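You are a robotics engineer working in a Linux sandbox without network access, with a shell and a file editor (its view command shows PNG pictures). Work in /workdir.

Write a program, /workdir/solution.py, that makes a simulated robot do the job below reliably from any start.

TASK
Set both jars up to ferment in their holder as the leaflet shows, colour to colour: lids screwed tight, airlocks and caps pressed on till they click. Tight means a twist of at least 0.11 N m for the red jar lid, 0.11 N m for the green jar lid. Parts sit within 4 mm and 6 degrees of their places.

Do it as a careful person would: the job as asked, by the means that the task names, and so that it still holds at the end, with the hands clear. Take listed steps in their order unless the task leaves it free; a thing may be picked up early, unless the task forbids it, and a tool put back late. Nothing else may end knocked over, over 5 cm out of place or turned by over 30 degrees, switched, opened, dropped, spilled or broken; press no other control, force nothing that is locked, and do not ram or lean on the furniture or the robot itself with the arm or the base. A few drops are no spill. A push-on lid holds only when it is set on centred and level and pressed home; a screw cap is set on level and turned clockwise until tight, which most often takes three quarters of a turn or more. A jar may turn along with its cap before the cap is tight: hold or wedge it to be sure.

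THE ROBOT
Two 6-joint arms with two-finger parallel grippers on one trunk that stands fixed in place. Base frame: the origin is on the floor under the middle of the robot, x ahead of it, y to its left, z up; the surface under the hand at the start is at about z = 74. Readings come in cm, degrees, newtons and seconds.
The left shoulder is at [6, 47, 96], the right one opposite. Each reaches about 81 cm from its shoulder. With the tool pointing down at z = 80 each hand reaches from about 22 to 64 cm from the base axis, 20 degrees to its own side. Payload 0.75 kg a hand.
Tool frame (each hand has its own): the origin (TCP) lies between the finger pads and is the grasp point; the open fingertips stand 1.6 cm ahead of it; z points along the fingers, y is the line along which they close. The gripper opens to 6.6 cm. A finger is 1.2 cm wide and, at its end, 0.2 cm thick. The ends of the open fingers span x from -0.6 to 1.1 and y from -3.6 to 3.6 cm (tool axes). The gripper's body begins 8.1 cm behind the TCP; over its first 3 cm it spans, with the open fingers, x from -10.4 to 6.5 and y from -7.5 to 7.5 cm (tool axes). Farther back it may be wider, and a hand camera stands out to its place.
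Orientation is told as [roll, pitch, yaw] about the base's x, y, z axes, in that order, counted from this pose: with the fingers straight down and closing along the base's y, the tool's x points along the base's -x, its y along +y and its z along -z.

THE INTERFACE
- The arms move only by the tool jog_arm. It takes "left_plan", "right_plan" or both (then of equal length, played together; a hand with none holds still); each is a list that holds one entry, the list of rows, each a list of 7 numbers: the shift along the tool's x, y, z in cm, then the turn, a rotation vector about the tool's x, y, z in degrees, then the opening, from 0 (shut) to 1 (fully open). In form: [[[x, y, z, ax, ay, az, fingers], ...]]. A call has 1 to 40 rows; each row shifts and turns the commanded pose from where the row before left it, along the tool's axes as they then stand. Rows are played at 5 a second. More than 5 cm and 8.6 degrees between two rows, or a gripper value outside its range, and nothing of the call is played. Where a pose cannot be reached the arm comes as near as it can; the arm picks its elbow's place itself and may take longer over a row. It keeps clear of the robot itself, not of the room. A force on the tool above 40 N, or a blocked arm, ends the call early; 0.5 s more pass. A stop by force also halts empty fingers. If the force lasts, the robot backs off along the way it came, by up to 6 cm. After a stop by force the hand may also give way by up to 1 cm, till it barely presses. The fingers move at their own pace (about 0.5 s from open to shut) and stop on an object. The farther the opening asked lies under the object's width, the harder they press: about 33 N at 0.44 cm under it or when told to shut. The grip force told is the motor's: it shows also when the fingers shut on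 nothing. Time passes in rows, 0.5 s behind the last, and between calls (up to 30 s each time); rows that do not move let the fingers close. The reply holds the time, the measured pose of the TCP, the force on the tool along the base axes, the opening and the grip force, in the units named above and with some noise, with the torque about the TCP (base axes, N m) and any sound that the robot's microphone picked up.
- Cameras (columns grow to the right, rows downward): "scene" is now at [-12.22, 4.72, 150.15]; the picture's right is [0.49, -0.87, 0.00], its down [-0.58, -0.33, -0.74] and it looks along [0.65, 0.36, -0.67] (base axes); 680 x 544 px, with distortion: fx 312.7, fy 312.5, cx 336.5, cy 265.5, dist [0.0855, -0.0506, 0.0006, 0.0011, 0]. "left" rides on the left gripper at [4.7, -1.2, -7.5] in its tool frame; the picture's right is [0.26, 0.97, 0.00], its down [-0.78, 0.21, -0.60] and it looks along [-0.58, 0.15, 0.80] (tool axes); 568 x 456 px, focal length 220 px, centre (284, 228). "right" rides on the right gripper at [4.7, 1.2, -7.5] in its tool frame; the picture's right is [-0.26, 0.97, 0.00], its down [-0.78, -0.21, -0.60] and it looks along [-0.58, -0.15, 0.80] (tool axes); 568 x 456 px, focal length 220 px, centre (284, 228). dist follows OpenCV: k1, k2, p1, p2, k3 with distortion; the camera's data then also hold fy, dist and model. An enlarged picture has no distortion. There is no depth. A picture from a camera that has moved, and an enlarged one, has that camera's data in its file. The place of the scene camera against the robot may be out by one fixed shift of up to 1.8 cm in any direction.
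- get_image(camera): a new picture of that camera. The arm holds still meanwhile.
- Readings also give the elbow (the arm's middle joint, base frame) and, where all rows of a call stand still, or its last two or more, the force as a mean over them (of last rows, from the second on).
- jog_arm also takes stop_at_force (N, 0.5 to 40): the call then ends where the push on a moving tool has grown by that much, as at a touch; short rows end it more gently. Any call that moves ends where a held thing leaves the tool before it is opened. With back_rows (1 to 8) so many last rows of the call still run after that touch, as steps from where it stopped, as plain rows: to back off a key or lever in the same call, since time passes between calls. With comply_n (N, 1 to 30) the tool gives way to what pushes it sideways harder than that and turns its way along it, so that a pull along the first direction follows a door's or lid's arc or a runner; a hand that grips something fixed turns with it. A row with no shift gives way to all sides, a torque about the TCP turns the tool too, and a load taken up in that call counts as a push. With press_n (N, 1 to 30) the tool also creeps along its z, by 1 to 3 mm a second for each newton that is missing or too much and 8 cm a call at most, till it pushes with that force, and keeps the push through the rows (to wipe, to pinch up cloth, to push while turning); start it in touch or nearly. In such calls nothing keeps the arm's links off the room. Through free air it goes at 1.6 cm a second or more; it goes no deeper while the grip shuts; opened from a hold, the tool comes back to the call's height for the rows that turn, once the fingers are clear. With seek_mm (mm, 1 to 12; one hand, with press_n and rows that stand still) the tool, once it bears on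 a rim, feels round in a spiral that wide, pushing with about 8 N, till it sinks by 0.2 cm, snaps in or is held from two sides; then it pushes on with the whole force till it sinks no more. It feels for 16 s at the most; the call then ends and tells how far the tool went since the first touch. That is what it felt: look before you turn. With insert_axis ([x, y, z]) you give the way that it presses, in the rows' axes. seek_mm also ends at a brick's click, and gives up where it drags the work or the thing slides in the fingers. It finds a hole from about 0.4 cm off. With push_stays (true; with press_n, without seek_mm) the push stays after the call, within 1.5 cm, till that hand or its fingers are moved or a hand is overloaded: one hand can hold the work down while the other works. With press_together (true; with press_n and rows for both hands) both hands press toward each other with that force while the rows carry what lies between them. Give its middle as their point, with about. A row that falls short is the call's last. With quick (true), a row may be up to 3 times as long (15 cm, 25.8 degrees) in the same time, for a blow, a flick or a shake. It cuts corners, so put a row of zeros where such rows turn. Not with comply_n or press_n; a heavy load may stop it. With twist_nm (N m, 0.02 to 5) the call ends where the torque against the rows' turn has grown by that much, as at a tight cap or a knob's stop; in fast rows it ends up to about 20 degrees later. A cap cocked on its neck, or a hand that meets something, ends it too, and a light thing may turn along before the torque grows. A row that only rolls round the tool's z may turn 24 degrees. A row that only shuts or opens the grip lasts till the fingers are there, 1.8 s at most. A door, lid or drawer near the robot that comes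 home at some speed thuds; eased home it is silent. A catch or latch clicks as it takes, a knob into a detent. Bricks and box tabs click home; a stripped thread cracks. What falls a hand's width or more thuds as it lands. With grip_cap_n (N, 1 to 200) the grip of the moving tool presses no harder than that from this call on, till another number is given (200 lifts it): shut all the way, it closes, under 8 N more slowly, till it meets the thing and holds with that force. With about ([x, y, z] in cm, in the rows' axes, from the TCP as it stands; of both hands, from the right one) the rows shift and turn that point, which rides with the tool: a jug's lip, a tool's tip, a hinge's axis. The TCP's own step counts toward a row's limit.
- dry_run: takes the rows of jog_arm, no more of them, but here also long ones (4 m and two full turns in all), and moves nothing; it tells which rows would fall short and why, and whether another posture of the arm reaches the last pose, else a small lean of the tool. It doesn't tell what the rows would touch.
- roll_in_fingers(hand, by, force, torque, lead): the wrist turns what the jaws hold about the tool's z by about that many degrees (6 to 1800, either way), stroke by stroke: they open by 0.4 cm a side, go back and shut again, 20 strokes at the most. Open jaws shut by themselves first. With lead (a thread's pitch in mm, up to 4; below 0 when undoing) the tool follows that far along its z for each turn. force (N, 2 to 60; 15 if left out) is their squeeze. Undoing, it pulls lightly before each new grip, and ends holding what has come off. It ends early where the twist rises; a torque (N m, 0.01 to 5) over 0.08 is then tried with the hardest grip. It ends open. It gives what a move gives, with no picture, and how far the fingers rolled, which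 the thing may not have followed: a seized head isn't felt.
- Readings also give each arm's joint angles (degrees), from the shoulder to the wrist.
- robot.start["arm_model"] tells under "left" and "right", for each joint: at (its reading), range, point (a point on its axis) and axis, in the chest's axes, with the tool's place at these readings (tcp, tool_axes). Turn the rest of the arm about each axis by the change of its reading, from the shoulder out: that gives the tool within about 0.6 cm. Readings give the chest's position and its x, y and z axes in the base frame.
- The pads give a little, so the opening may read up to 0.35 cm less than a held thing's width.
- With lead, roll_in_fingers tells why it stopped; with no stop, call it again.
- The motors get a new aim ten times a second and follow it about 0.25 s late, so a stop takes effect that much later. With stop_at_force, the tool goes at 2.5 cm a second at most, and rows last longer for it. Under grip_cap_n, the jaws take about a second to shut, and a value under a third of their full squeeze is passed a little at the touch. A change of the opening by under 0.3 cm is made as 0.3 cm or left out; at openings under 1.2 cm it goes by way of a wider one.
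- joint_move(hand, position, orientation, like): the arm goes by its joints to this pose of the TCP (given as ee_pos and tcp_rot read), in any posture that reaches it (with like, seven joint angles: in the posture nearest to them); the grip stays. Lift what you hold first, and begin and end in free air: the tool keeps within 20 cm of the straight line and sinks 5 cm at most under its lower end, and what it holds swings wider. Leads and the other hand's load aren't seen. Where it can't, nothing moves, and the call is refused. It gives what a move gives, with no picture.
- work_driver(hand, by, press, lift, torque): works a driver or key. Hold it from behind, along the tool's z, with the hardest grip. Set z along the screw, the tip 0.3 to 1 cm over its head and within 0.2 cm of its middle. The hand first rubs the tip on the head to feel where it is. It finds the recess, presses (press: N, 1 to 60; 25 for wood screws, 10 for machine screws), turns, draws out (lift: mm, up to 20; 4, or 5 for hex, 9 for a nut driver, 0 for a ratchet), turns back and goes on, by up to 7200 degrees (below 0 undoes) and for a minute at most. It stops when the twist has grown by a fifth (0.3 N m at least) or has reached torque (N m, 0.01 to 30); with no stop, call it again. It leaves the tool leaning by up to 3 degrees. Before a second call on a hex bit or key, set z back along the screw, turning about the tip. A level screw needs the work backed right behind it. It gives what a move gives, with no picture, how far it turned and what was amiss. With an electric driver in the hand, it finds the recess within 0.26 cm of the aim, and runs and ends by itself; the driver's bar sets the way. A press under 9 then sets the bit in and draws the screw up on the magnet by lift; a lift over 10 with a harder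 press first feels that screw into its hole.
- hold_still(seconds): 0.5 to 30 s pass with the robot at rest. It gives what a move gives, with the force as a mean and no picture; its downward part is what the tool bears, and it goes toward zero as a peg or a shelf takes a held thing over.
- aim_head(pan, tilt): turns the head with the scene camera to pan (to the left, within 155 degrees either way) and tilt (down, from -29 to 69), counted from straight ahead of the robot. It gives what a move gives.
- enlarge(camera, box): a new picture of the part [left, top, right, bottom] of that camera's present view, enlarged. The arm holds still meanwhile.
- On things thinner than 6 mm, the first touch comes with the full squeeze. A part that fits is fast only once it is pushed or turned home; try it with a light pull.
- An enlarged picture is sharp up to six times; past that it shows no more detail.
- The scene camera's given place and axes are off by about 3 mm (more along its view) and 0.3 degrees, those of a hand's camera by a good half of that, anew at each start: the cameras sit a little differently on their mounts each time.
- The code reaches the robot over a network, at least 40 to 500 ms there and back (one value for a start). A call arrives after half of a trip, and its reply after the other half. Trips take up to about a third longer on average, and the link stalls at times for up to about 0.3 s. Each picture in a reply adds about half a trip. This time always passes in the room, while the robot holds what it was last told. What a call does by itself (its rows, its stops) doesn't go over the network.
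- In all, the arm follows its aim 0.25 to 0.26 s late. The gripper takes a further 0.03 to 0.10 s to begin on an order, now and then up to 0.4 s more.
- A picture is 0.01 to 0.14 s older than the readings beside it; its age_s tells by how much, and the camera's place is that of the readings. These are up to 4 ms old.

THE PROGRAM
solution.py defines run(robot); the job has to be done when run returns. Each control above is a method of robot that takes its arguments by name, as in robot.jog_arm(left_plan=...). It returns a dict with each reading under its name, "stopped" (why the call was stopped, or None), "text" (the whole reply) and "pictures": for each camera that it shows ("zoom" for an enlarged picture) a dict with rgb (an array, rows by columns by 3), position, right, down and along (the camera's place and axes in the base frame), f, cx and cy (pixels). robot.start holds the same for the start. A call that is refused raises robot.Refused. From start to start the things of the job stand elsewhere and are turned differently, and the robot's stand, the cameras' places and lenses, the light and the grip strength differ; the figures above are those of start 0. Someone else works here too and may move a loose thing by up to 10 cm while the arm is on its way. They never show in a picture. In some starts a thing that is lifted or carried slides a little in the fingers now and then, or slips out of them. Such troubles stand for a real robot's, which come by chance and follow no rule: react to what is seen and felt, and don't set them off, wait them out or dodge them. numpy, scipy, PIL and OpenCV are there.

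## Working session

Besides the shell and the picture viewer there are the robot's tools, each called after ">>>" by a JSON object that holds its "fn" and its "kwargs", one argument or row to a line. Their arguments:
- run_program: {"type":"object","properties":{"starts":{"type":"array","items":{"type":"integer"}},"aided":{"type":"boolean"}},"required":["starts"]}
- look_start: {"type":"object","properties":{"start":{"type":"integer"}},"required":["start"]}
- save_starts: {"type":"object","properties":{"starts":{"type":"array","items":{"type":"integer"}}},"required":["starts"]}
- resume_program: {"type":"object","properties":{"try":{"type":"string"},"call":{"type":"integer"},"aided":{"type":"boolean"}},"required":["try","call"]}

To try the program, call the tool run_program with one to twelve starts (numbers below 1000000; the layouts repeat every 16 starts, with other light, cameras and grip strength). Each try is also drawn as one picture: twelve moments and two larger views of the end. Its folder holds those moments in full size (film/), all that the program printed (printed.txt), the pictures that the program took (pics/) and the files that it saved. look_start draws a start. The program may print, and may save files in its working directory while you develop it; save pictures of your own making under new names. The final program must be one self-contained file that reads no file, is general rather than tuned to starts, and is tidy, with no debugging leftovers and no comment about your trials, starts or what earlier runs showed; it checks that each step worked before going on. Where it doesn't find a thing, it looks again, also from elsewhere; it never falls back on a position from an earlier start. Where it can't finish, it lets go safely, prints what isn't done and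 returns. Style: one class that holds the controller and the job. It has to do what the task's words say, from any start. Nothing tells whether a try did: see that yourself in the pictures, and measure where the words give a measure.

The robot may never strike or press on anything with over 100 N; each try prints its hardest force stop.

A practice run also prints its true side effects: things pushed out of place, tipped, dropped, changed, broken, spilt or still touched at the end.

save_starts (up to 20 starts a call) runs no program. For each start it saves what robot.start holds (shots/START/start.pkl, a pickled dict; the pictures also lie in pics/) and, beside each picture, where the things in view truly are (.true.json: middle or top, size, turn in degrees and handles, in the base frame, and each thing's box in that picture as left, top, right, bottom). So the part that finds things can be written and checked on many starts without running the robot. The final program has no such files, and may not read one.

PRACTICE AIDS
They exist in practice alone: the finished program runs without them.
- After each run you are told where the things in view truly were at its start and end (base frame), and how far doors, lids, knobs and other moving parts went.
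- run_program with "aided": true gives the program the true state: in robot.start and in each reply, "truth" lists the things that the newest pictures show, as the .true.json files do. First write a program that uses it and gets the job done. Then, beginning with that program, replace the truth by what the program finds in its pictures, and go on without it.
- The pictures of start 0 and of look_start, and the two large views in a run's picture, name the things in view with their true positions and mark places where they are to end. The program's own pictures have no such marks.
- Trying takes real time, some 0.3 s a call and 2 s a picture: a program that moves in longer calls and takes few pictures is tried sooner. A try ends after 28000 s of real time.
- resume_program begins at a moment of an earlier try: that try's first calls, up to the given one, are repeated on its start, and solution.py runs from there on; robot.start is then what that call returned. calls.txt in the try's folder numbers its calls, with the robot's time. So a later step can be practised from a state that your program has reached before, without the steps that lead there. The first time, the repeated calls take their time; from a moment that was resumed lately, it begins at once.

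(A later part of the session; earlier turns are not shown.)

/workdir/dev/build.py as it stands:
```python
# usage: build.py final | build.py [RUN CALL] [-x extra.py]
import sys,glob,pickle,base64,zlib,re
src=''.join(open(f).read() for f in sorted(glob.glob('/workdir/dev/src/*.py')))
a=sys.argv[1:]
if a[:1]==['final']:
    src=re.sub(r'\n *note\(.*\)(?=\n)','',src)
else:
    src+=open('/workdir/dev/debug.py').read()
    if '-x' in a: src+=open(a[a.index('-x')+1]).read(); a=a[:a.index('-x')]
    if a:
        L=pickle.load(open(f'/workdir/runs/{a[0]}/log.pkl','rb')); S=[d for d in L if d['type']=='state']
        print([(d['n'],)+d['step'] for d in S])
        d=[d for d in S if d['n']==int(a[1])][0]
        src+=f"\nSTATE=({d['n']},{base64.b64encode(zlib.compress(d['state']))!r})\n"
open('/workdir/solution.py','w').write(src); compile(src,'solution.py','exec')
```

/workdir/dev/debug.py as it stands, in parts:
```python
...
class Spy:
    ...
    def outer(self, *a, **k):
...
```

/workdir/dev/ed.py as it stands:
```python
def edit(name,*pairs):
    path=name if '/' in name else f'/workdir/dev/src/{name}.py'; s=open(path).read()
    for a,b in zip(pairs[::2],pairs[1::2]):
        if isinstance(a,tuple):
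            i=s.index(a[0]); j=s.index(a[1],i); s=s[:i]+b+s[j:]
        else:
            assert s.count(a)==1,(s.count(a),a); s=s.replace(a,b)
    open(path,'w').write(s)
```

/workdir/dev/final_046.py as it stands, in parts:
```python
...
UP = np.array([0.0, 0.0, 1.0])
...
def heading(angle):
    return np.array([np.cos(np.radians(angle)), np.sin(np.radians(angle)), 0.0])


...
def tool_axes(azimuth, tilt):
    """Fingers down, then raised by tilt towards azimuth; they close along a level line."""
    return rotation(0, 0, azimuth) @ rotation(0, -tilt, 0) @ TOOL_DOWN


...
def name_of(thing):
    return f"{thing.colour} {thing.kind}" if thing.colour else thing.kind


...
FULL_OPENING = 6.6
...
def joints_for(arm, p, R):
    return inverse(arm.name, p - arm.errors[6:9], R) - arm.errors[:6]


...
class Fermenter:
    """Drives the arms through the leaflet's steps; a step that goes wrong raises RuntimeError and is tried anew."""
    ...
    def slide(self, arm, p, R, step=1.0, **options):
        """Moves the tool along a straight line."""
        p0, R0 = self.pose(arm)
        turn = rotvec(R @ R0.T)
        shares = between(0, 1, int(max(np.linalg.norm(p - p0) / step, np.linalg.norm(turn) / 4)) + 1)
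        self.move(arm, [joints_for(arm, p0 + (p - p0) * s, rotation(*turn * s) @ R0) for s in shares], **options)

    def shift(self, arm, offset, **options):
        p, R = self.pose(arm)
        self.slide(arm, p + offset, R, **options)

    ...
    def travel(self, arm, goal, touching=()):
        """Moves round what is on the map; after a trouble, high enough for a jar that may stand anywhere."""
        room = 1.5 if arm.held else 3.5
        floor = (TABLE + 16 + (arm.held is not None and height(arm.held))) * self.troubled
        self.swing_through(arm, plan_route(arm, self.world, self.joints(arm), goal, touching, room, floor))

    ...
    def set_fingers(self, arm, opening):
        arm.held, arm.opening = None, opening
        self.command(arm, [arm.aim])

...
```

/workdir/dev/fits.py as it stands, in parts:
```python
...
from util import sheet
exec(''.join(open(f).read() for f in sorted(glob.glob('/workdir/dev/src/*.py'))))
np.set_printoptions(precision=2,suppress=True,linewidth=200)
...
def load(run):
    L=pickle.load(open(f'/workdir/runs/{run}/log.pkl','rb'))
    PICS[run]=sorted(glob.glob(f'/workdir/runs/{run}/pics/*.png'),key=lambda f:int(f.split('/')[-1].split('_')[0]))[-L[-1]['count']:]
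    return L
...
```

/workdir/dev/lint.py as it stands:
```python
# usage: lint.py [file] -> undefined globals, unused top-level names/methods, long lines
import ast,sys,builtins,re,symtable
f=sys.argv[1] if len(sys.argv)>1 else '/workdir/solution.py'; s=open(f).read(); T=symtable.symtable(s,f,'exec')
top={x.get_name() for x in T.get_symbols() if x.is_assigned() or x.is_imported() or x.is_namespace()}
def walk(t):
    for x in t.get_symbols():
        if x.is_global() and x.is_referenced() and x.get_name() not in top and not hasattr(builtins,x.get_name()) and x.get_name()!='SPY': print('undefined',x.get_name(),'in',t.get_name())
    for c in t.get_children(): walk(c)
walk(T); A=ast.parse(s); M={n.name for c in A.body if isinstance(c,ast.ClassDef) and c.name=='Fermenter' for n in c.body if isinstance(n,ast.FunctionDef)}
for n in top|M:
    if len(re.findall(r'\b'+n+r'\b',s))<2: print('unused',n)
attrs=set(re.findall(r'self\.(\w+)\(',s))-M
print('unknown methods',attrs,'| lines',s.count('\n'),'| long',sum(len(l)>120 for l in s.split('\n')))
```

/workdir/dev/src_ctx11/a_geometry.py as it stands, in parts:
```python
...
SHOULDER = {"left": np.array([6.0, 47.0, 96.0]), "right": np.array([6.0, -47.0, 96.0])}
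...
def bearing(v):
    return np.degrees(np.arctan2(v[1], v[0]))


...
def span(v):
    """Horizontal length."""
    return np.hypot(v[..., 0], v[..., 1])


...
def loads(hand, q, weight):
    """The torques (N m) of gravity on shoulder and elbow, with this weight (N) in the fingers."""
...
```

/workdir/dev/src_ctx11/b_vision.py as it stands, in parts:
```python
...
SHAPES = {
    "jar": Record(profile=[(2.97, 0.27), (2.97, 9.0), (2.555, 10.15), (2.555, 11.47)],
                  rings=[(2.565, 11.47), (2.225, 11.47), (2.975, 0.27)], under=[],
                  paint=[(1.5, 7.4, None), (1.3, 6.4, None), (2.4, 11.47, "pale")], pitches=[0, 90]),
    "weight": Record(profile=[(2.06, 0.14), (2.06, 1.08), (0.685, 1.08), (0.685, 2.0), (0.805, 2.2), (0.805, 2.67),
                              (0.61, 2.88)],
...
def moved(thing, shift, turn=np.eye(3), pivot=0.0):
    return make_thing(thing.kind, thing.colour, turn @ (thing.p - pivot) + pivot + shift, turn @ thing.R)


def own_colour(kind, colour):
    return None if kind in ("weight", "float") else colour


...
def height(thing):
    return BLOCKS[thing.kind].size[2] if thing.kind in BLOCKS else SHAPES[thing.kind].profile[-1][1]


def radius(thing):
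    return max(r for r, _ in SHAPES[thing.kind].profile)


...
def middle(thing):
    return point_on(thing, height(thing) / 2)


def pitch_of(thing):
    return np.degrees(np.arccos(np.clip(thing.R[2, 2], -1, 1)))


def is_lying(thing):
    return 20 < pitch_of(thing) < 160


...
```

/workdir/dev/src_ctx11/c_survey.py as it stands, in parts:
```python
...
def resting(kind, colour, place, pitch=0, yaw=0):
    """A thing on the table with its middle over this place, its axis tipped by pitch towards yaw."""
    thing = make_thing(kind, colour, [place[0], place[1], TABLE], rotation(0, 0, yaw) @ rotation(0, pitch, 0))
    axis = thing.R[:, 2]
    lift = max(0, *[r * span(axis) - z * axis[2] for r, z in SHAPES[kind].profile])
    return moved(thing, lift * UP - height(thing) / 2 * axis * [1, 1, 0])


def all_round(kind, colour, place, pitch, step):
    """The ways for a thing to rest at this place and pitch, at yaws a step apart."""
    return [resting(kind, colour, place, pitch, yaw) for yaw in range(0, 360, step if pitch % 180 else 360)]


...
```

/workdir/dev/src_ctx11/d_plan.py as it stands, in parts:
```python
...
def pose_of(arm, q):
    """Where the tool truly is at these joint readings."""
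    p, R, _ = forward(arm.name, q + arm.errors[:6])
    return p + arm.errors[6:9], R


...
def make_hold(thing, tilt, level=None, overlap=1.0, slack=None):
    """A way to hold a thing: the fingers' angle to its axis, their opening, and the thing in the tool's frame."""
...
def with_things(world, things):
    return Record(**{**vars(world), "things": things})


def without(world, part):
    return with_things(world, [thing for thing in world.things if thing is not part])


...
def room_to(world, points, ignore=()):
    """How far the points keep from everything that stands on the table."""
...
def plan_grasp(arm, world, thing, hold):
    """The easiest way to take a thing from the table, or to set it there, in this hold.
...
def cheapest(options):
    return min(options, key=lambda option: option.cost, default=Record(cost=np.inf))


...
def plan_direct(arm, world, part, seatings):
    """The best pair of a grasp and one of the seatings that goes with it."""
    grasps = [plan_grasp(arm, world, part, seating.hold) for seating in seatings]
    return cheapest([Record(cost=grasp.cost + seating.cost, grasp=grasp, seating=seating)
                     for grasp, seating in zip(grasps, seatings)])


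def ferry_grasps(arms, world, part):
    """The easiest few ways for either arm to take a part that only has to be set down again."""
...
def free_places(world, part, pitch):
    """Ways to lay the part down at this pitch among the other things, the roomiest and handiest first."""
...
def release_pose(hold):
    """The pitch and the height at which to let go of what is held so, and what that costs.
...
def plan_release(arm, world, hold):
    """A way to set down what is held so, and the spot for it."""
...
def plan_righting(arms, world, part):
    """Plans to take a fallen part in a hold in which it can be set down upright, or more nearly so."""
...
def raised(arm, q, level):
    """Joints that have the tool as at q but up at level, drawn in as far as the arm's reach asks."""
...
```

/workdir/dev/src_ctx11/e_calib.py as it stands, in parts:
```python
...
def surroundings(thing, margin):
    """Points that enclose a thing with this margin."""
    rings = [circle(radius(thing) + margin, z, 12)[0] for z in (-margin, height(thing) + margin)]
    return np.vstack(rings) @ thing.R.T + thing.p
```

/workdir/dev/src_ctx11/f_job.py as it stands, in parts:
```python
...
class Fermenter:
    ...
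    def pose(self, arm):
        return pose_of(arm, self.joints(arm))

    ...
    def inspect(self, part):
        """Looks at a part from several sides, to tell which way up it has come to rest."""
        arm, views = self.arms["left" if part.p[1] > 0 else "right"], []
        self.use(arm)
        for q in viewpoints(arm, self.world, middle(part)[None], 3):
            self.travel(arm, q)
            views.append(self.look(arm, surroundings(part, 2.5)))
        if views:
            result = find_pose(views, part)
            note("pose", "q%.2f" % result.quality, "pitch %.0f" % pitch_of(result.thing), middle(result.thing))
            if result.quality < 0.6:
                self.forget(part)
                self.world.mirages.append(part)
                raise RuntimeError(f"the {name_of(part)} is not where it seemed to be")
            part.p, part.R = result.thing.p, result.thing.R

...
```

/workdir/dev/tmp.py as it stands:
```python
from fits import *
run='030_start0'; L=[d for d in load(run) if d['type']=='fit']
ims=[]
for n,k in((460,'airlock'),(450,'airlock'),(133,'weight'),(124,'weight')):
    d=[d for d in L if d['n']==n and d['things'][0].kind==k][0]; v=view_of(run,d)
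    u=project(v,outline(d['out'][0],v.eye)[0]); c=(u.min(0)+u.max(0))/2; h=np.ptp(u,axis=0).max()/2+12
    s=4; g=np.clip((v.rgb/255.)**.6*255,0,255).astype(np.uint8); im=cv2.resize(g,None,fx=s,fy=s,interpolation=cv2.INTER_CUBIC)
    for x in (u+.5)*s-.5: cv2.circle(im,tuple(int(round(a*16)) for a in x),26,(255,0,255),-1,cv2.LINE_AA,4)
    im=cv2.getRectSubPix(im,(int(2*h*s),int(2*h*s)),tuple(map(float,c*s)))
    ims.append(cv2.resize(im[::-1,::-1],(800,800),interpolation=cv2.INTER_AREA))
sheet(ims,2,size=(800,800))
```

```bash
cd /workdir/dev; head -12 fits.py; cat > t_right.py <<'E'
# offline: share of randomly fallen jars (or KIND) that can be righted directly / by way of another place
import sys,pickle,glob,time,numpy as np
exec(''.join(open(f).read() for f in sorted(glob.glob('/workdir/dev/src/*.py')))); note=lambda *a:None
KIND=sys.argv[1]; rng=np.random.default_rng(int(sys.argv[2])); n=int(sys.argv[3]); out=[]
for run in sorted(glob.glob('/workdir/runs/045_*'))+sorted(glob.glob('/workdir/runs/043_*')):
    S=[d for d in pickle.load(open(run+'/log.pkl','rb')) if d['type']=='state' and d['step'][0]==KIND]
    for _ in range(n):
        d=S[rng.integers(len(S))]; s=pickle.loads(d['state']); w=s['world']
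        parts=[t for t in s['loose'] if (t.kind,t.colour)==(KIND,own_colour(*d['step']))]
        if not parts: continue
        part=parts[0]; rest=without(w,part)
        for _ in range(200):
            c=part.p+(s['holder'].p-part.p)*rng.uniform(0,.4)+np.r_[rng.normal(0,7,2),0]
            t=resting(KIND,part.colour,c,rng.choice(SHAPES[KIND].pitches[1:]),rng.uniform(0,360))
            if room_to(rest,surroundings(t,0))>0.0 and room_to(rest,middle(t)[None])>radius(t) and 25<c[0]<80: break
        w2=with_things(rest,rest.things+[t]); t0=time.time(); plan=plan_righting(s['arms'],w2,t)
        rel=(bearing(t.R[:,2])-bearing(middle(t)-SHOULDER['left'])+180)%360-180
        G=ferry_grasps(s['arms'],w2,t)
        print(run[-11:],'D %.0f'%span(middle(t)-SHOULDER['left']),'rel %4.0f'%rel,'pitch %.0f'%pitch_of(t),'room %.1f'%room_to(rest,surroundings(t,0)),'right %.1f'%plan.cost,'(%.0f)'%pitch_of(plan.spot) if plan.cost<np.inf else '','ferry grasp %.1f'%cheapest(G).cost,'%.1fs'%(time.time()-t0),flush=True)
        out.append((plan.cost,cheapest(G).cost))
o=np.array(out); print('direct',np.mean(o[:,0]<np.inf),'direct<12',np.mean(o[:,0]<12),'any grasp',np.mean(o.min(1)<np.inf))
E
python3 t_right.py jar 0 3
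```

```text
# usage: fits.py RUN 'filter on d,i' cols  -> overlays of logged fits
import sys,pickle,glob; sys.path.insert(0,'/workdir/dev')
from util import sheet
exec(''.join(open(f).read() for f in sorted(glob.glob('/workdir/dev/src/*.py'))))
np.set_printoptions(precision=2,suppress=True,linewidth=200)
PICS={}
def note(*a): print("    ",*a)
def load(run):
    L=pickle.load(open(f'/workdir/runs/{run}/log.pkl','rb'))
    PICS[run]=sorted(glob.glob(f'/workdir/runs/{run}/pics/*.png'),key=lambda f:int(f.split('/')[-1].split('_')[0]))[-L[-1]['count']:]
    return L
def view_of(run,d):
045_start70 D 55 rel  -57 pitch 90 room 11.1 right 2.4 (0) ferry grasp 0.1 2.2s
045_start70 D 58 rel -152 pitch 90 room 12.6 right 0.9 (0) ferry grasp 0.2 1.9s
045_start70 D 47 rel -140 pitch 90 room 5.1 right 1.2 (0) ferry grasp 0.1 2.2s
045_start71 D 60 rel   52 pitch 90 room 3.3 right 4.4 (0) ferry grasp 0.5 1.7s
045_start71 D 46 rel -153 pitch 90 room 1.9 right 1.9 (0) ferry grasp 0.0 2.4s
045_start71 D 44 rel -151 pitch 90 room 0.5 right 2.1 (0) ferry grasp 0.0 2.4s
045_start72 D 42 rel   36 pitch 90 room 9.8 right 0.8 (0) ferry grasp 0.1 3.5s
045_start72 D 58 rel  -78 pitch 90 room 1.2 right 1.8 (0) ferry grasp 0.6 2.2s
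045_start72 D 58 rel -151 pitch 90 room 0.2 right 0.9 (0) ferry grasp 0.4 2.2s
045_start73 D 43 rel -108 pitch 90 room 3.1 right 1.1 (0) ferry grasp 0.2 2.1s
045_start73 D 40 rel   48 pitch 90 room 0.2 right 4.6 (0) ferry grasp 2.1 3.6s
045_start73 D 63 rel -151 pitch 90 room 5.1 right 0.6 (0) ferry grasp 1.1 1.9s
045_start74 D 36 rel   75 pitch 90 room 1.3 right 1.0 (0) ferry grasp 0.2 2.0s
045_start74 D 57 rel -155 pitch 90 room 6.2 right 1.0 (0) ferry grasp 0.3 2.2s
045_start74 D 48 rel -124 pitch 90 room 1.1 right 5.7 (0) ferry grasp 3.0 4.6s
045_start75 D 54 rel  136 pitch 90 room 1.5 right 2.7 (0) ferry grasp 1.7 3.0s
045_start75 D 53 rel  -25 pitch 90 room 0.5 right 5.3 (0) ferry grasp 0.0 1.1s
045_start75 D 39 rel  -83 pitch 90 room 4.0 right 1.1 (0) ferry grasp 0.3 2.2s
045_start76 D 37 rel  -54 pitch 90 room 0.3 right 1.0 (0) ferry grasp 0.1 2.6s
045_start76 D 60 rel  -44 pitch 90 room 1.8 right 11.5 (0) ferry grasp 0.8 1.2s
045_start76 D 47 rel   75 pitch 90 room 0.4 right 1.0 (0) ferry grasp 0.2 2.1s
045_start77 D 60 rel   21 pitch 90 room 2.8 right inf  ferry grasp 0.4 1.0s
045_start77 D 59 rel  167 pitch 90 room 2.0 right 1.1 (0) ferry grasp 0.4 2.2s
045_start77 D 61 rel  131 pitch 90 room 1.4 right 0.7 (0) ferry grasp 0.7 2.4s
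045_start78 D 42 rel   76 pitch 90 room 0.8 right 1.1 (0) ferry grasp 0.2 2.6s
045_start78 D 43 rel  -16 pitch 90 room 6.9 right 1.0 (0) ferry grasp 0.0 2.1s
045_start78 D 65 rel   -8 pitch 90 room 8.2 right inf  ferry grasp 0.7 1.0s
045_start79 D 56 rel  103 pitch 90 room 0.7 right 3.9 (0) ferry grasp 1.7 2.8s
045_start79 D 62 rel   75 pitch 90 room 1.4 right 3.7 (0) ferry grasp 1.0 2.0s
045_start79 D 70 rel   -9 pitch 90 room 8.0 right inf  ferry grasp 1.8 1.0s
045_start80 D 40 rel   -4 pitch 90 room 1.5 right 1.5 (0) ferry grasp 0.0 2.2s
045_start80 D 42 rel -132 pitch 90 room 1.1 right 11.6 (0) ferry grasp 0.9 3.9s
045_start80 D 52 rel  -95 pitch 90 room 3.4 right 1.2 (0) ferry grasp 0.3 2.3s
045_start81 D 33 rel   66 pitch 90 room 2.2 right 1.1 (0) ferry grasp 0.2 2.7s
045_start81 D 42 rel -172 pitch 90 room 5.8 right 2.8 (0) ferry grasp 0.0 2.3s
045_start81 D 56 rel  -91 pitch 90 room 3.8 right 4.2 (0) ferry grasp 2.6 3.5s
043_start56 D 53 rel   95 pitch 90 room 2.1 right 0.8 (0) ferry grasp 0.2 2.5s
043_start56 D 53 rel  145 pitch 90 room 2.6 right 1.1 (0) ferry grasp 0.4 2.7s
043_start56 D 51 rel  -88 pitch 90 room 1.9 right 0.8 (0) ferry grasp 0.3 2.4s
043_start57 D 54 rel  123 pitch 90 room 0.2 right 0.9 (0) ferry grasp 0.3 2.4s
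043_start57 D 56 rel  -69 pitch 90 room 0.0 right 2.5 (0) ferry grasp 0.7 2.3s
043_start57 D 43 rel -130 pitch 90 room 4.1 right 1.4 (0) ferry grasp 0.1 2.4s
043_start58 D 61 rel -111 pitch 90 room 1.1 right 11.9 (90) ferry grasp 0.8 2.5s
043_start58 D 51 rel   75 pitch 90 room 1.1 right 5.1 (0) ferry grasp 3.9 4.0s
043_start58 D 28 rel   73 pitch 90 room 5.3 right 1.2 (0) ferry grasp 0.2 2.6s
043_start59 D 42 rel  -62 pitch 90 room 1.6 right 3.6 (0) ferry grasp 0.5 3.4s
043_start59 D 44 rel   67 pitch 90 room 2.6 right 0.9 (0) ferry grasp 0.2 1.9s
043_start59 D 52 rel   70 pitch 90 room 1.8 right 1.3 (0) ferry grasp 0.2 2.1s
043_start60 D 53 rel  170 pitch 90 room 2.7 right inf  ferry grasp 0.0 3.0s
043_start60 D 53 rel  -24 pitch 90 room 4.0 right 3.2 (0) ferry grasp 0.0 1.5s
043_start60 D 49 rel -157 pitch 90 room 3.1 right 1.9 (0) ferry grasp 0.0 2.1s
043_start61 D 58 rel -142 pitch 90 room 2.1 right 0.8 (0) ferry grasp 0.5 2.1s
043_start61 D 68 rel  135 pitch 90 room 0.7 right inf  ferry grasp inf 1.4s
043_start61 D 59 rel  -33 pitch 90 room 0.7 right inf  ferry grasp 0.4 1.0s
043_start62 D 46 rel  -61 pitch 90 room 1.9 right 1.2 (0) ferry grasp 0.1 2.4s
043_start62 D 55 rel  -61 pitch 90 room 1.4 right 2.6 (0) ferry grasp 0.2 3.3s
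043_start62 D 53 rel  139 pitch 90 room 2.7 right 5.2 (0) ferry grasp 0.1 4.1s
043_start63 D 70 rel  125 pitch 90 room 6.4 right 5.4 (0) ferry grasp 5.0 2.1s
043_start63 D 67 rel   -0 pitch 90 room 9.2 right inf  ferry grasp 1.3 1.0s
043_start63 D 62 rel    1 pitch 90 room 2.8 right inf  ferry grasp 0.4 1.0s
direct 0.8666666666666667 direct<12 0.8666666666666667 any grasp 0.9833333333333333
```

```bash
cd /workdir/dev; python3 - <<'E'
from ed import edit
edit('d_plan',
('def plan_righting(','def raised('),
'''def righting_grasps(arms, world, part):
    """The ways to take a fallen part so that it can be set down upright, or more nearly so; the easiest first."""
    tilts = round(pitch_of(part)) - np.array([12, 22, 30, 36, 42, 48])
    holds = [make_hold(part, side * tilt) for side in (1, -1) for tilt in tilts]
    grasps = [plan_grasp(arm, world, part, hold) for arm in arms for hold in holds]
    for grasp in grasps:
        grasp.cost += release_pose(grasp.hold).cost
    return sorted([grasp for grasp in grasps if grasp.cost < np.inf], key=lambda grasp: grasp.cost)


def plan_righting(arms, world, part):
    """Plans to set a fallen part upright; failing that, to lay it where and as that will be easy."""
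    best = Record(cost=np.inf)
    for count, grasp in enumerate(righting_grasps(arms.values(), world, part)):
        if count < 4 or best.cost == np.inf:
            plan = plan_release(grasp.arm, without(world, part), grasp.hold)
            plan.grasp, plan.cost = grasp, plan.cost + grasp.cost
            best = cheapest([best, plan])
    if best.cost == np.inf or best.grasp.cost > 8 and is_lying(part):
        detour = plan_ferry(world, part, ferry_grasps(arms, world, part),
                            lambda rest, spot: cheapest(righting_grasps([arms["left"]], rest, spot)))
        best = detour if detour.cost < best.cost - 6 else best
    return best


def plan_ferry(world, part, grasps, onward):
    """Plans to move a part, by one of the grasps, to a spot from which onward(world, spot) finds an easy way on."""
    rest, best, tried = without(world, part), Record(cost=np.inf), 0
    pitch = min(SHAPES[part.kind].pitches, key=lambda pitch: abs(pitch - pitch_of(part)))
    for spots in free_places(world, part, pitch) if grasps else []:
        if min(span(spots[0].p - SHOULDER[grasp.arm.name]) for grasp in grasps) > 68:
            continue
        for spot in spots:
            later = onward(rest, spot).cost
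            for grasp in grasps:
                if later + grasp.cost < best.cost:
                    release = plan_grasp(grasp.arm, rest, spot, grasp.hold)
                    cost = later + grasp.cost + release.cost
                    best = cheapest([best, Record(cost=cost, grasp=grasp, release=release, spot=spot)])
        tried += best.cost < np.inf
        if tried >= 6:
            break
    return best


''',
'''            options.append(Record(cost=release.cost + pose.cost, release=release, spot=spot))
        if sum(option.release.cost < 6 for option in options) > 3:''',
'''            options.append(Record(cost=release.cost, release=release, spot=spot))
        if sum(option.cost < 6 for option in options) > 3:''',
'''        if arm.held and arm.held.kind == "jar":
            for _ in range(2):''',
'''        if arm.held and arm.held.kind == "jar" and not is_lying(moved(arm.held, *pose_of(arm, goal))):
            for _ in range(2):''')
edit('f_job',
'''plan = plan_ferry(self.left, crowded, part, grasps, seatings)''',
'''plan = plan_ferry(crowded, part, grasps, partial(plan_direct, self.left, seatings[:2]))''',
'''            detour = plan_ferry(arm, self.world, part, ferry_grasps(self.arms, self.world, part), seatings)
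''','''            grasps = ferry_grasps(self.arms, self.world, part)
            detour = plan_ferry(self.world, part, grasps, partial(plan_direct, arm, seatings[:2]))
''',
'plan_direct(arm, self.world, part, seatings), part)','plan_direct(arm, seatings, self.world, part), part)',
'plan_direct(arm, self.world, detour.spot, seatings)','plan_direct(arm, seatings, self.world, detour.spot)')
edit('d_plan','def plan_direct(arm, world, part, seatings):','def plan_direct(arm, seatings, world, part):')
edit('a_geometry','from contextlib import suppress\n','from contextlib import suppress\nfrom functools import partial\n')
E
grep -n "plan_direct\|plan_ferry\|plan_release" src/*.py; python3 t_right.py jar 0 3 | awk '$11>8 || $11=="inf" || /direct/ || /\(90\)/'
```

```text
src/d_plan.py:253:def plan_direct(arm, seatings, world, part):
src/d_plan.py:301:def plan_release(arm, world, hold):
src/d_plan.py:328:            plan = plan_release(grasp.arm, without(world, part), grasp.hold)
src/d_plan.py:332:        detour = plan_ferry(world, part, ferry_grasps(arms, world, part),
src/d_plan.py:338:def plan_ferry(world, part, grasps, onward):
src/f_job.py:442:                plan = plan_ferry(crowded, part, grasps, partial(plan_direct, self.left, seatings[:2]))
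src/f_job.py:459:        plan, part = min(((plan_direct(arm, seatings, self.world, part), part) for part in parts),
src/f_job.py:463:            detour = plan_ferry(self.world, part, grasps, partial(plan_direct, arm, seatings[:2]))
src/f_job.py:466:                plan, part = plan_direct(arm, seatings, self.world, detour.spot), detour.spot
src/f_job.py:667:                plan = plan_release(arm, self.world, actual_hold(arm))
045_start76 D 60 rel  -44 pitch 90 room 1.8 right 11.5 (0) ferry grasp 0.8 1.2s
045_start77 D 60 rel   21 pitch 90 room 2.8 right 0.6 (90) ferry grasp 0.4 19.8s
045_start78 D 65 rel   -8 pitch 90 room 8.2 right 1.4 (90) ferry grasp 0.7 14.3s
045_start79 D 70 rel   -9 pitch 90 room 8.0 right 2.6 (90) ferry grasp 1.8 22.9s
045_start80 D 42 rel -132 pitch 90 room 1.1 right 11.6 (0) ferry grasp 0.9 6.4s
043_start58 D 61 rel -111 pitch 90 room 1.1 right 1.3 (90) ferry grasp 0.8 14.7s
043_start60 D 53 rel  170 pitch 90 room 2.7 right inf  ferry grasp 0.0 4.6s
043_start61 D 68 rel  135 pitch 90 room 0.7 right inf  ferry grasp inf 2.4s
043_start61 D 59 rel  -33 pitch 90 room 0.7 right 0.6 (90) ferry grasp 0.4 20.7s
043_start63 D 67 rel   -0 pitch 90 room 9.2 right 2.0 (90) ferry grasp 1.3 19.3s
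043_start63 D 62 rel    1 pitch 90 room 2.8 right 0.5 (90) ferry grasp 0.4 17.7s
direct 0.9666666666666667 direct<12 0.9666666666666667 any grasp 0.9833333333333333
```

```bash
cd /workdir/dev; sed -e "s/^        w2=with_things(rest,rest.things+\[t\]); t0/        if not run.endswith('start60'): continue\n        w2=with_things(rest,rest.things+[t]); A=s['arms']; print(len(free_places(rest,t,0)),len(free_places(rest,t,90)),[(g.arm.name,g.hold.tilt,round(g.cost,1)) for g in righting_grasps(A.values(),w2,t)], len(w2.clutter), np.round(w2.ground)[:,:2].tolist()); t0/" t_right.py > tmp.py; python3 tmp.py jar 0 3
```

```text
17 0 [('left', np.int64(-78), np.float64(10.5)), ('left', np.int64(-68), np.float64(28.9))] 252 [[45.0, 32.0], [55.0, 28.0], [32.0, 6.0], [32.0, 16.0], [36.0, -5.0], [42.0, -17.0], [37.0, 44.0], [35.0, 33.0], [64.0, -16.0], [57.0, 4.0], [35.0, -11.0], [31.0, -15.0], [54.0, -11.0], [46.0, 11.0]]
043_start60 D 53 rel  170 pitch 90 room 2.7 right inf  ferry grasp 0.0 4.7s
24 2 [('left', np.int64(78), np.float64(0.4)), ('left', np.int64(68), np.float64(2.5)), ('left', np.int64(-78), np.float64(10.7))] 252 [[45.0, 32.0], [55.0, 28.0], [32.0, 6.0], [32.0, 16.0], [36.0, -5.0], [42.0, -17.0], [37.0, 44.0], [35.0, 33.0], [64.0, -16.0], [57.0, 4.0], [35.0, -11.0], [31.0, -15.0], [54.0, -11.0], [46.0, 11.0]]
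043_start60 D 53 rel  -24 pitch 90 room 4.0 right 3.2 (0) ferry grasp 0.0 1.4s
24 2 [('left', np.int64(68), np.float64(0.8)), ('left', np.int64(78), np.float64(1.0)), ('left', np.int64(60), np.float64(1.3)), ('left', np.int64(54), np.float64(1.5)), ('left', np.int64(-54), np.float64(1.6)), ('left', np.int64(-48), np.float64(1.8)), ('left', np.int64(-42), np.float64(2.4)), ('left', np.int64(48), np.float64(2.4)), ('left', np.int64(-78), np.float64(9.0)), ('left', np.int64(-68), np.float64(9.1)), ('left', np.int64(-60), np.float64(10.0))] 252 [[45.0, 32.0], [55.0, 28.0], [32.0, 6.0], [32.0, 16.0], [36.0, -5.0], [42.0, -17.0], [37.0, 44.0], [35.0, 33.0], [64.0, -16.0], [57.0, 4.0], [35.0, -11.0], [31.0, -15.0], [54.0, -11.0], [46.0, 11.0]]
043_start60 D 49 rel -157 pitch 90 room 3.1 right 1.9 (0) ferry grasp 0.0 2.0s
direct 0.6666666666666666 direct<12 0.6666666666666666 any grasp 1.0
```

```bash
cd /workdir/dev; python3 - <<'E'
from ed import edit
edit('d_plan',
'size, places = max(radius(part), height(part) / 2 * (pitch > 0)), []','size, places = max(radius(part), min(height(part) / 2, 3.5) * (pitch > 0)), []',
'''    return [all_round(part.kind, part.colour, place, pitch, 30) for _, place in sorted(places)]
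''','''    spots = [[spot for spot in all_round(part.kind, part.colour, place, pitch, 30)
              if room_to(world, surroundings(spot, 0), [part]) > 0.8] for _, place in sorted(places)]
    return list(filter(None, spots))
''')
E
python3 t_right.py jar 1 3 | awk '$11>8 || $11=="inf" || /direct/ || /\(90\)/' &
python3 t_right.py float 1 2 | awk '$11>8 || $11=="inf" || /direct/ || /\(90\)/'; wait
```

```text
045_start77 D 63 rel -126 pitch 90 room 1.4 right 2.6 (90) ferry grasp 2.1 18.0s
045_start77 D 58 rel  152 pitch 90 room 0.4 right 20.4 (90) ferry grasp 19.6 20.8s
045_start79 D 57 rel  -44 pitch 90 room 2.9 right 8.9 (0) ferry grasp 0.6 1.7s
045_start81 D 52 rel   72 pitch 90 room 2.6 right 0.9 (90) ferry grasp 0.4 30.0s
043_start59 D 45 rel  -70 pitch 90 room 0.2 right 0.9 (90) ferry grasp 0.4 20.2s
043_start60 D 52 rel  164 pitch 90 room 1.1 right 2.4 (90) ferry grasp 1.8 11.3s
043_start62 D 50 rel  145 pitch 90 room 1.9 right 0.6 (90) ferry grasp 0.0 31.6s
043_start63 D 69 rel  -88 pitch 90 room 1.0 right 4.8 (90) ferry grasp 4.8 18.7s
direct 1.0 direct<12 0.9833333333333333 any grasp 1.0
045_start70 D 36 rel   52 pitch 180 room 8.5 right 11.9 (90) ferry grasp inf 6.1s
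045_start71 D 73 rel  146 pitch 180 room 3.8 right 12.3 (90) ferry grasp inf 14.4s
045_start71 D 61 rel   30 pitch 90 room 4.2 right 3.0 (90) ferry grasp 2.6 32.7s
045_start72 D 72 rel   51 pitch 180 room 8.7 right 12.3 (90) ferry grasp inf 9.2s
045_start73 D 80 rel  104 pitch 180 room 2.7 right 12.7 (90) ferry grasp inf 13.4s
045_start74 D 70 rel   -9 pitch 180 room 5.8 right 12.5 (90) ferry grasp inf 12.9s
045_start75 D 56 rel  -12 pitch 180 room 2.6 right 12.5 (90) ferry grasp inf 14.2s
045_start76 D 71 rel -145 pitch 180 room 9.8 right 12.1 (90) ferry grasp inf 6.3s
045_start76 D 71 rel    3 pitch 180 room 12.9 right 12.1 (90) ferry grasp inf 6.6s
045_start78 D 68 rel  123 pitch 180 room 2.6 right 12.5 (90) ferry grasp inf 25.5s
045_start79 D 72 rel  155 pitch 180 room 4.3 right inf  ferry grasp inf 57.3s
045_start79 D 66 rel -153 pitch 180 room 7.1 right 12.1 (90) ferry grasp inf 13.7s
045_start80 D 54 rel  -67 pitch 180 room 1.6 right 12.5 (90) ferry grasp inf 5.7s
045_start80 D 63 rel  111 pitch 90 room 0.8 right 5.4 (90) ferry grasp 5.0 43.9s
045_start81 D 73 rel -153 pitch 180 room 15.5 right 12.2 (90) ferry grasp inf 19.0s
043_start56 D 68 rel   42 pitch 180 room 6.4 right 12.2 (90) ferry grasp inf 8.6s
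043_start58 D 56 rel  144 pitch 180 room 5.3 right 12.0 (90) ferry grasp inf 10.2s
043_start58 D 44 rel    8 pitch 180 room 3.4 right 12.4 (90) ferry grasp inf 13.2s
043_start59 D 64 rel  -27 pitch 180 room 0.9 right 13.5 (90) ferry grasp inf 20.3s
043_start59 D 74 rel  106 pitch 90 room 7.0 right 1.9 (90) ferry grasp 0.0 56.6s
043_start60 D 55 rel  -15 pitch 180 room 10.6 right 12.2 (90) ferry grasp inf 10.1s
043_start61 D 63 rel  -84 pitch 180 room 2.0 right inf  ferry grasp inf 0.5s
043_start62 D 69 rel -110 pitch 180 room 3.6 right 12.2 (90) ferry grasp inf 16.9s
043_start63 D 75 rel   41 pitch 180 room 4.7 right 12.1 (90) ferry grasp inf 21.1s
direct 0.95 direct<12 0.5 any grasp 0.95
```

```bash
cd /workdir/dev; diff -q src src_ctx11
cat > x6.py <<'E'


# test: the farther jar is tipped over, away from the robot, before the first step; the run ends after the jars
def tip(self, part):
    arm = self.left
    self.set_fingers(arm, 1.0)
    for turn in (0, 15, -15, 30, -30):
        az = bearing(part.p - SHOULDER['left']) + turn; R = tool_axes(az, 45); h = heading(az)
        if room_to(self.world, part.p + np.outer([4, 8, 12, 15], h) + 2 * UP, [part]) > 3.2: break
    p = part.p + 10.8 * UP - 5.5 * h
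    self.travel(arm, joints_for(arm, p + 4 * UP, R)); self.slide(arm, p, R); self.slide(arm, p + 7.5 * h, R, step=0.5)
    self.shift(arm, 4 * UP - 5 * h); self.set_fingers(arm, FULL_OPENING)
    raise RuntimeError('TEST tipped ' + name_of(part))
_fetch = Fermenter.fetch
def fetch(self):
    s = self.step
    if s.attempts == 1 and s.kind == 'jar' and not hasattr(s, 'tested'):
        s.tested = True
        tip(self, [p for p in self.loose if (p.kind, p.colour) == (s.kind, s.colour)][0])
    return _fetch(self)
Fermenter.fetch = fetch
_acc = Fermenter.accomplish
Fermenter.accomplish = lambda self, kind, colour: kind == 'jar' and _acc(self, kind, colour)
E
python3 build.py -x x6.py; python3 lint.py
```

```text
Files src/a_geometry.py and src_ctx11/a_geometry.py differ
Files src/d_plan.py and src_ctx11/d_plan.py differ
Files src/f_job.py and src_ctx11/f_job.py differ
unused RANDOM
unused DROPS
unknown methods set() | lines 2043 | long 17
```

>>> {"fn": "run_program", "kwargs": {
  "starts": [82,83,84,85],
  "aided": true
}}

```text
start 82: the program ran to its end; ended at 666 s after 299 calls; force stops 0; side effects: none; picture: runs/047_start82/film.png
truly, at the start (base frame, cm): jar holder middle [50.3, 7.4, 75.5], turned -110.0 degrees; beet jar middle [35.9, 1.2, 79.7], turned -162.0 degrees; glass weight middle [37.5, 36.4, 75.4], turned 26.0 degrees; airlock float middle [38.2, 18.2, 75.6], turned 65.0 degrees; bean jar middle [33.6, 25.7, 79.7], turned 151.0 degrees; glass weight middle [57.6, 27.4, 75.4], turned 23.0 degrees; airlock float middle [28.5, -20.8, 75.6], turned -147.0 degrees; red jar lid middle [45.9, 28.5, 75.4], turned 69.0 degrees; red airlock middle [60.9, -19.1, 75.6], turned -115.0 degrees; red airlock cap middle [39.0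, -9.0, 74.6], turned -103.0 degrees; green jar lid middle [28.8, 16.0, 75.4], turned 165.0 degrees; green airlock middle [46.5, -11.9, 75.6], turned 79.0 degrees; green airlock cap middle [26.7, 3.7, 74.6], turned 54.0 degrees; drying block middle [53.0, -17.5, 75.0], turned -90.0 degrees; square slider middle [41.0, 46.5, 75.5], turned -96.0 degrees; hub nut middle [31.5, 48.0, 74.8], turned 0.0 degrees
truly, at the end (base frame, cm): jar holder middle [50.3, 7.4, 75.5], turned -111.0 degrees; beet jar middle [52.2, 12.6, 80.5], turned -51.0 degrees; glass weight middle [37.5, 36.4, 75.4], turned 26.0 degrees; airlock float middle [38.2, 6.5, 75.6], turned -82.0 degrees; bean jar middle [48.3, 2.3, 80.5], turned 4.0 degrees; glass weight middle [57.6, 27.4, 75.4], turned 23.0 degrees; airlock float middle [28.5, -20.8, 75.6], turned -147.0 degrees; red jar lid middle [45.9, 28.5, 75.4], turned 69.0 degrees; red airlock middle [60.9, -19.1, 75.6], turned -115.0 degrees; red airlock cap middle [42.9, -12.0, 74.6], turned -100.0 degrees; green jar lid middle [28.8, 16.0, 75.4], turned 165.0 degrees; green airlock middle [48.7, -12.3, 75.6], turned -10.0 degrees; green airlock cap middle [26.7, 3.7, 74.6], turned 54.0 degrees; lock peg middle [31.5, 56.0, 76.1], turned -90.0 degrees; hub nut middle [31.5, 48.0, 74.8], turned 0.0 degrees; square slider middle [41.0, 54.5, 75.5], turned -86.0 degrees
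Trouble: TEST tipped green jar
Trouble: the green jar had fallen over
Trouble: TEST tipped red jar
Trouble: the red jar had fallen over
Trouble: the red jar is not where it was
Not done: weight (red), weight (green), lid (red), lid (green), airlock (red), airlock (green), float (red), float (green), cap (red), cap (green)

start 83: the program ran to its end; ended at 595 s after 280 calls; force stops 0; side effects: none; picture: runs/047_start83/film.png
truly, at the start (base frame, cm): jar holder middle [46.3, 7.7, 75.5], turned 155.0 degrees; beet jar middle [53.0, 26.8, 79.7], turned 33.0 degrees; glass weight middle [24.3, 24.0, 75.4], turned -150.0 degrees; airlock float middle [33.8, -14.7, 75.6], turned -175.0 degrees; bean jar middle [69.8, 39.4, 79.7], turned -128.0 degrees; glass weight middle [43.2, 24.0, 75.4], turned 113.0 degrees; airlock float middle [46.5, -12.7, 75.6], turned 167.0 degrees; red jar lid middle [33.9, 23.3, 75.4], turned 134.0 degrees; red airlock middle [44.0, -18.5, 75.6], turned 166.0 degrees; red airlock cap middle [27.7, 0.4, 74.6], turned -36.0 degrees; green jar lid middle [35.5, 38.9, 75.4], turned 33.0 degrees; green airlock middle [33.1, -20.8, 75.6], turned 142.0 degrees; green airlock cap middle [38.7, -6.0, 74.6], turned 46.0 degrees; drying block middle [53.0, -12.5, 75.0], turned -90.0 degrees; leaflet middle [70.5, 2.6, 87.3], turned -89.0 degrees
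truly, at the end (base frame, cm): jar holder middle [46.3, 7.7, 75.5], turned 155.0 degrees; beet jar middle [51.4, 5.3, 80.5], turned -89.0 degrees; glass weight middle [24.3, 24.0, 75.4], turned -150.0 degrees; airlock float middle [33.8, -14.7, 75.6], turned -175.0 degrees; bean jar middle [41.4, 10.0, 80.5], turned -174.0 degrees; glass weight middle [43.2, 24.0, 75.4], turned 113.0 degrees; airlock float middle [46.5, -12.7, 75.6], turned 167.0 degrees; red jar lid middle [33.9, 23.3, 75.4], turned 134.0 degrees; red airlock middle [44.0, -18.5, 75.6], turned 166.0 degrees; red airlock cap middle [27.7, 0.4, 74.6], turned -36.0 degrees; green jar lid middle [35.5, 38.9, 75.4], turned 33.0 degrees; green airlock middle [33.1, -20.8, 75.6], turned 142.0 degrees; green airlock cap middle [38.7, -6.0, 74.6], turned 46.0 degrees; lock peg middle [31.5, 61.0, 76.1], turned -90.0 degrees; hub nut middle [31.5, 53.0, 74.8], turned 0.0 degrees; square slider middle [41.0, 51.5, 75.5], turned -96.0 degrees
Trouble: TEST tipped red jar
Trouble: the red jar is not where it seemed to be
Trouble: the red jar had fallen over
Trouble: the red jar is not between the fingers
Trouble: TEST tipped green jar
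Not done: weight (red), weight (green), lid (red), lid (green), airlock (red), airlock (green), float (red), float (green), cap (red), cap (green)

start 84: the program ran to its end; ended at 1478 s after 511 calls; force stops 0; side effects: none; picture: runs/047_start84/film.png
truly, at the start (base frame, cm): jar holder middle [50.9, 6.3, 75.5], turned -74.0 degrees; beet jar middle [38.2, 6.8, 79.7], turned 83.0 degrees; glass weight middle [29.4, 38.5, 75.4], turned -151.0 degrees; airlock float middle [26.9, 18.7, 75.6], turned 32.0 degrees; bean jar middle [55.4, 36.2, 79.7], turned 138.0 degrees; glass weight middle [37.4, 15.2, 75.4], turned -15.0 degrees; airlock float middle [33.5, -26.0, 75.6], turned 170.0 degrees; red jar lid middle [27.7, 6.1, 75.4], turned -130.0 degrees; red airlock middle [44.0, -3.4, 75.6], turned -85.0 degrees; red airlock cap middle [27.1, -4.4, 74.6], turned -97.0 degrees; green jar lid middle [43.2, 32.2, 75.4], turned -118.0 degrees; green airlock middle [35.6, -12.7, 75.6], turned 27.0 degrees; green airlock cap middle [44.8, -9.6, 74.6], turned 47.0 degrees; drying block middle [53.0, -17.5, 75.0], turned -90.0 degrees; leaflet middle [73.8, 10.4, 87.3], turned -96.0 degrees
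truly, at the end (base frame, cm): jar holder middle [50.9, 6.3, 75.5], turned -74.0 degrees; beet jar middle [49.5, 11.5, 80.6], turned -47.0 degrees; glass weight middle [29.4, 38.5, 75.4], turned -151.0 degrees; airlock float middle [26.9, 18.7, 75.6], turned 32.0 degrees; bean jar middle [63.1, 36.6, 77.0], turned 93.0 degrees; glass weight middle [37.4, 15.2, 75.4], turned -15.0 degrees; airlock float middle [33.5, -26.0, 75.6], turned 170.0 degrees; red jar lid middle [27.7, 6.1, 75.4], turned -130.0 degrees; red airlock middle [45.6, -6.2, 75.6], turned -53.0 degrees; red airlock cap middle [27.1, -4.4, 74.6], turned -97.0 degrees; green jar lid middle [43.2, 32.2, 75.4], turned -118.0 degrees; green airlock middle [35.6, -12.7, 75.6], turned 27.0 degrees; green airlock cap middle [48.0, -14.8, 74.6], turned 74.0 degrees; lock peg middle [31.5, 56.0, 76.1], turned -90.0 degrees; hub nut middle [31.5, 48.0, 74.8], turned 0.0 degrees; square slider middle [41.0, 54.5, 75.5], turned -86.0 degrees
Trouble: TEST tipped green jar
Trouble: the green jar is not where it seemed to be
Trouble: the green jar is not where it seemed to be
Trouble: no green jar is to be seen
Trouble: no green jar is to be seen
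Trouble: no green jar is to be seen
Trouble: no green jar is to be seen
Trouble: no green jar is to be seen
Trouble: TEST tipped red jar
Trouble: the red jar had fallen over
Not done: jar (green), weight (red), weight (green), lid (red), lid (green), airlock (red), airlock (green), float (red), float (green), cap (red), cap (green)

start 85: the program ran to its end; ended at 749 s after 365 calls; force stops 0; side effects: none; picture: runs/047_start85/film.png
truly, at the start (base frame, cm): jar holder middle [35.3, 17.0, 75.5], turned -7.0 degrees; beet jar middle [53.3, 27.2, 79.7], turned 179.0 degrees; glass weight middle [52.4, 13.9, 75.4], turned 3.0 degrees; airlock float middle [51.8, 8.3, 75.6], turned -146.0 degrees; bean jar middle [53.1, 45.5, 79.7], turned -140.0 degrees; glass weight middle [42.8, 29.2, 75.4], turned 43.0 degrees; airlock float middle [56.6, 2.4, 75.6], turned -66.0 degrees; red jar lid middle [33.6, 30.7, 75.4], turned 143.0 degrees; red airlock middle [40.8, -12.2, 75.6], turned -74.0 degrees; red airlock cap middle [33.3, 0.0, 74.6], turned -44.0 degrees; green jar lid middle [33.6, 45.6, 75.4], turned 73.0 degrees; green airlock middle [57.5, -6.5, 75.6], turned -102.0 degrees; green airlock cap middle [34.6, -12.2, 74.6], turned -85.0 degrees; drying block middle [53.0, -7.5, 75.0], turned -90.0 degrees; leaflet middle [73.0, 12.7, 87.3], turned -86.0 degrees
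truly, at the end (base frame, cm): jar holder middle [35.5, 16.9, 75.5], turned -7.0 degrees; beet jar middle [30.1, 17.6, 80.5], turned -107.0 degrees; glass weight middle [52.1, 13.7, 75.5], turned 3.0 degrees; airlock float middle [51.8, 8.3, 75.6], turned -146.0 degrees; bean jar middle [41.0, 16.2, 80.5], turned 142.0 degrees; glass weight middle [42.8, 29.2, 75.4], turned 43.0 degrees; airlock float middle [56.6, 2.4, 75.6], turned -66.0 degrees; red jar lid middle [33.6, 30.7, 75.4], turned 143.0 degrees; red airlock middle [40.8, -12.2, 75.6], turned -74.0 degrees; red airlock cap middle [33.3, 0.0, 74.6], turned -44.0 degrees; green jar lid middle [33.6, 45.6, 75.4], turned 73.0 degrees; green airlock middle [57.5, -6.5, 75.6], turned -102.0 degrees; green airlock cap middle [34.6, -12.2, 74.6], turned -85.0 degrees; hub nut middle [31.5, 58.0, 74.8], turned 0.0 degrees; lock peg middle [31.5, 66.0, 76.1], turned -90.0 degrees; square slider middle [41.0, 56.5, 75.5], turned -96.0 degrees
Trouble: TEST tipped green jar
Trouble: the green jar is not where it seemed to be
Trouble: the green jar had fallen over
Trouble: the green jar had fallen over
Trouble: TEST tipped red jar
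Trouble: the red jar had fallen over
Trouble: the red jar had fallen over
Not done: weight (red), weight (green), lid (red), lid (green), airlock (red), airlock (green), float (red), float (green), cap (red), cap (green)
```

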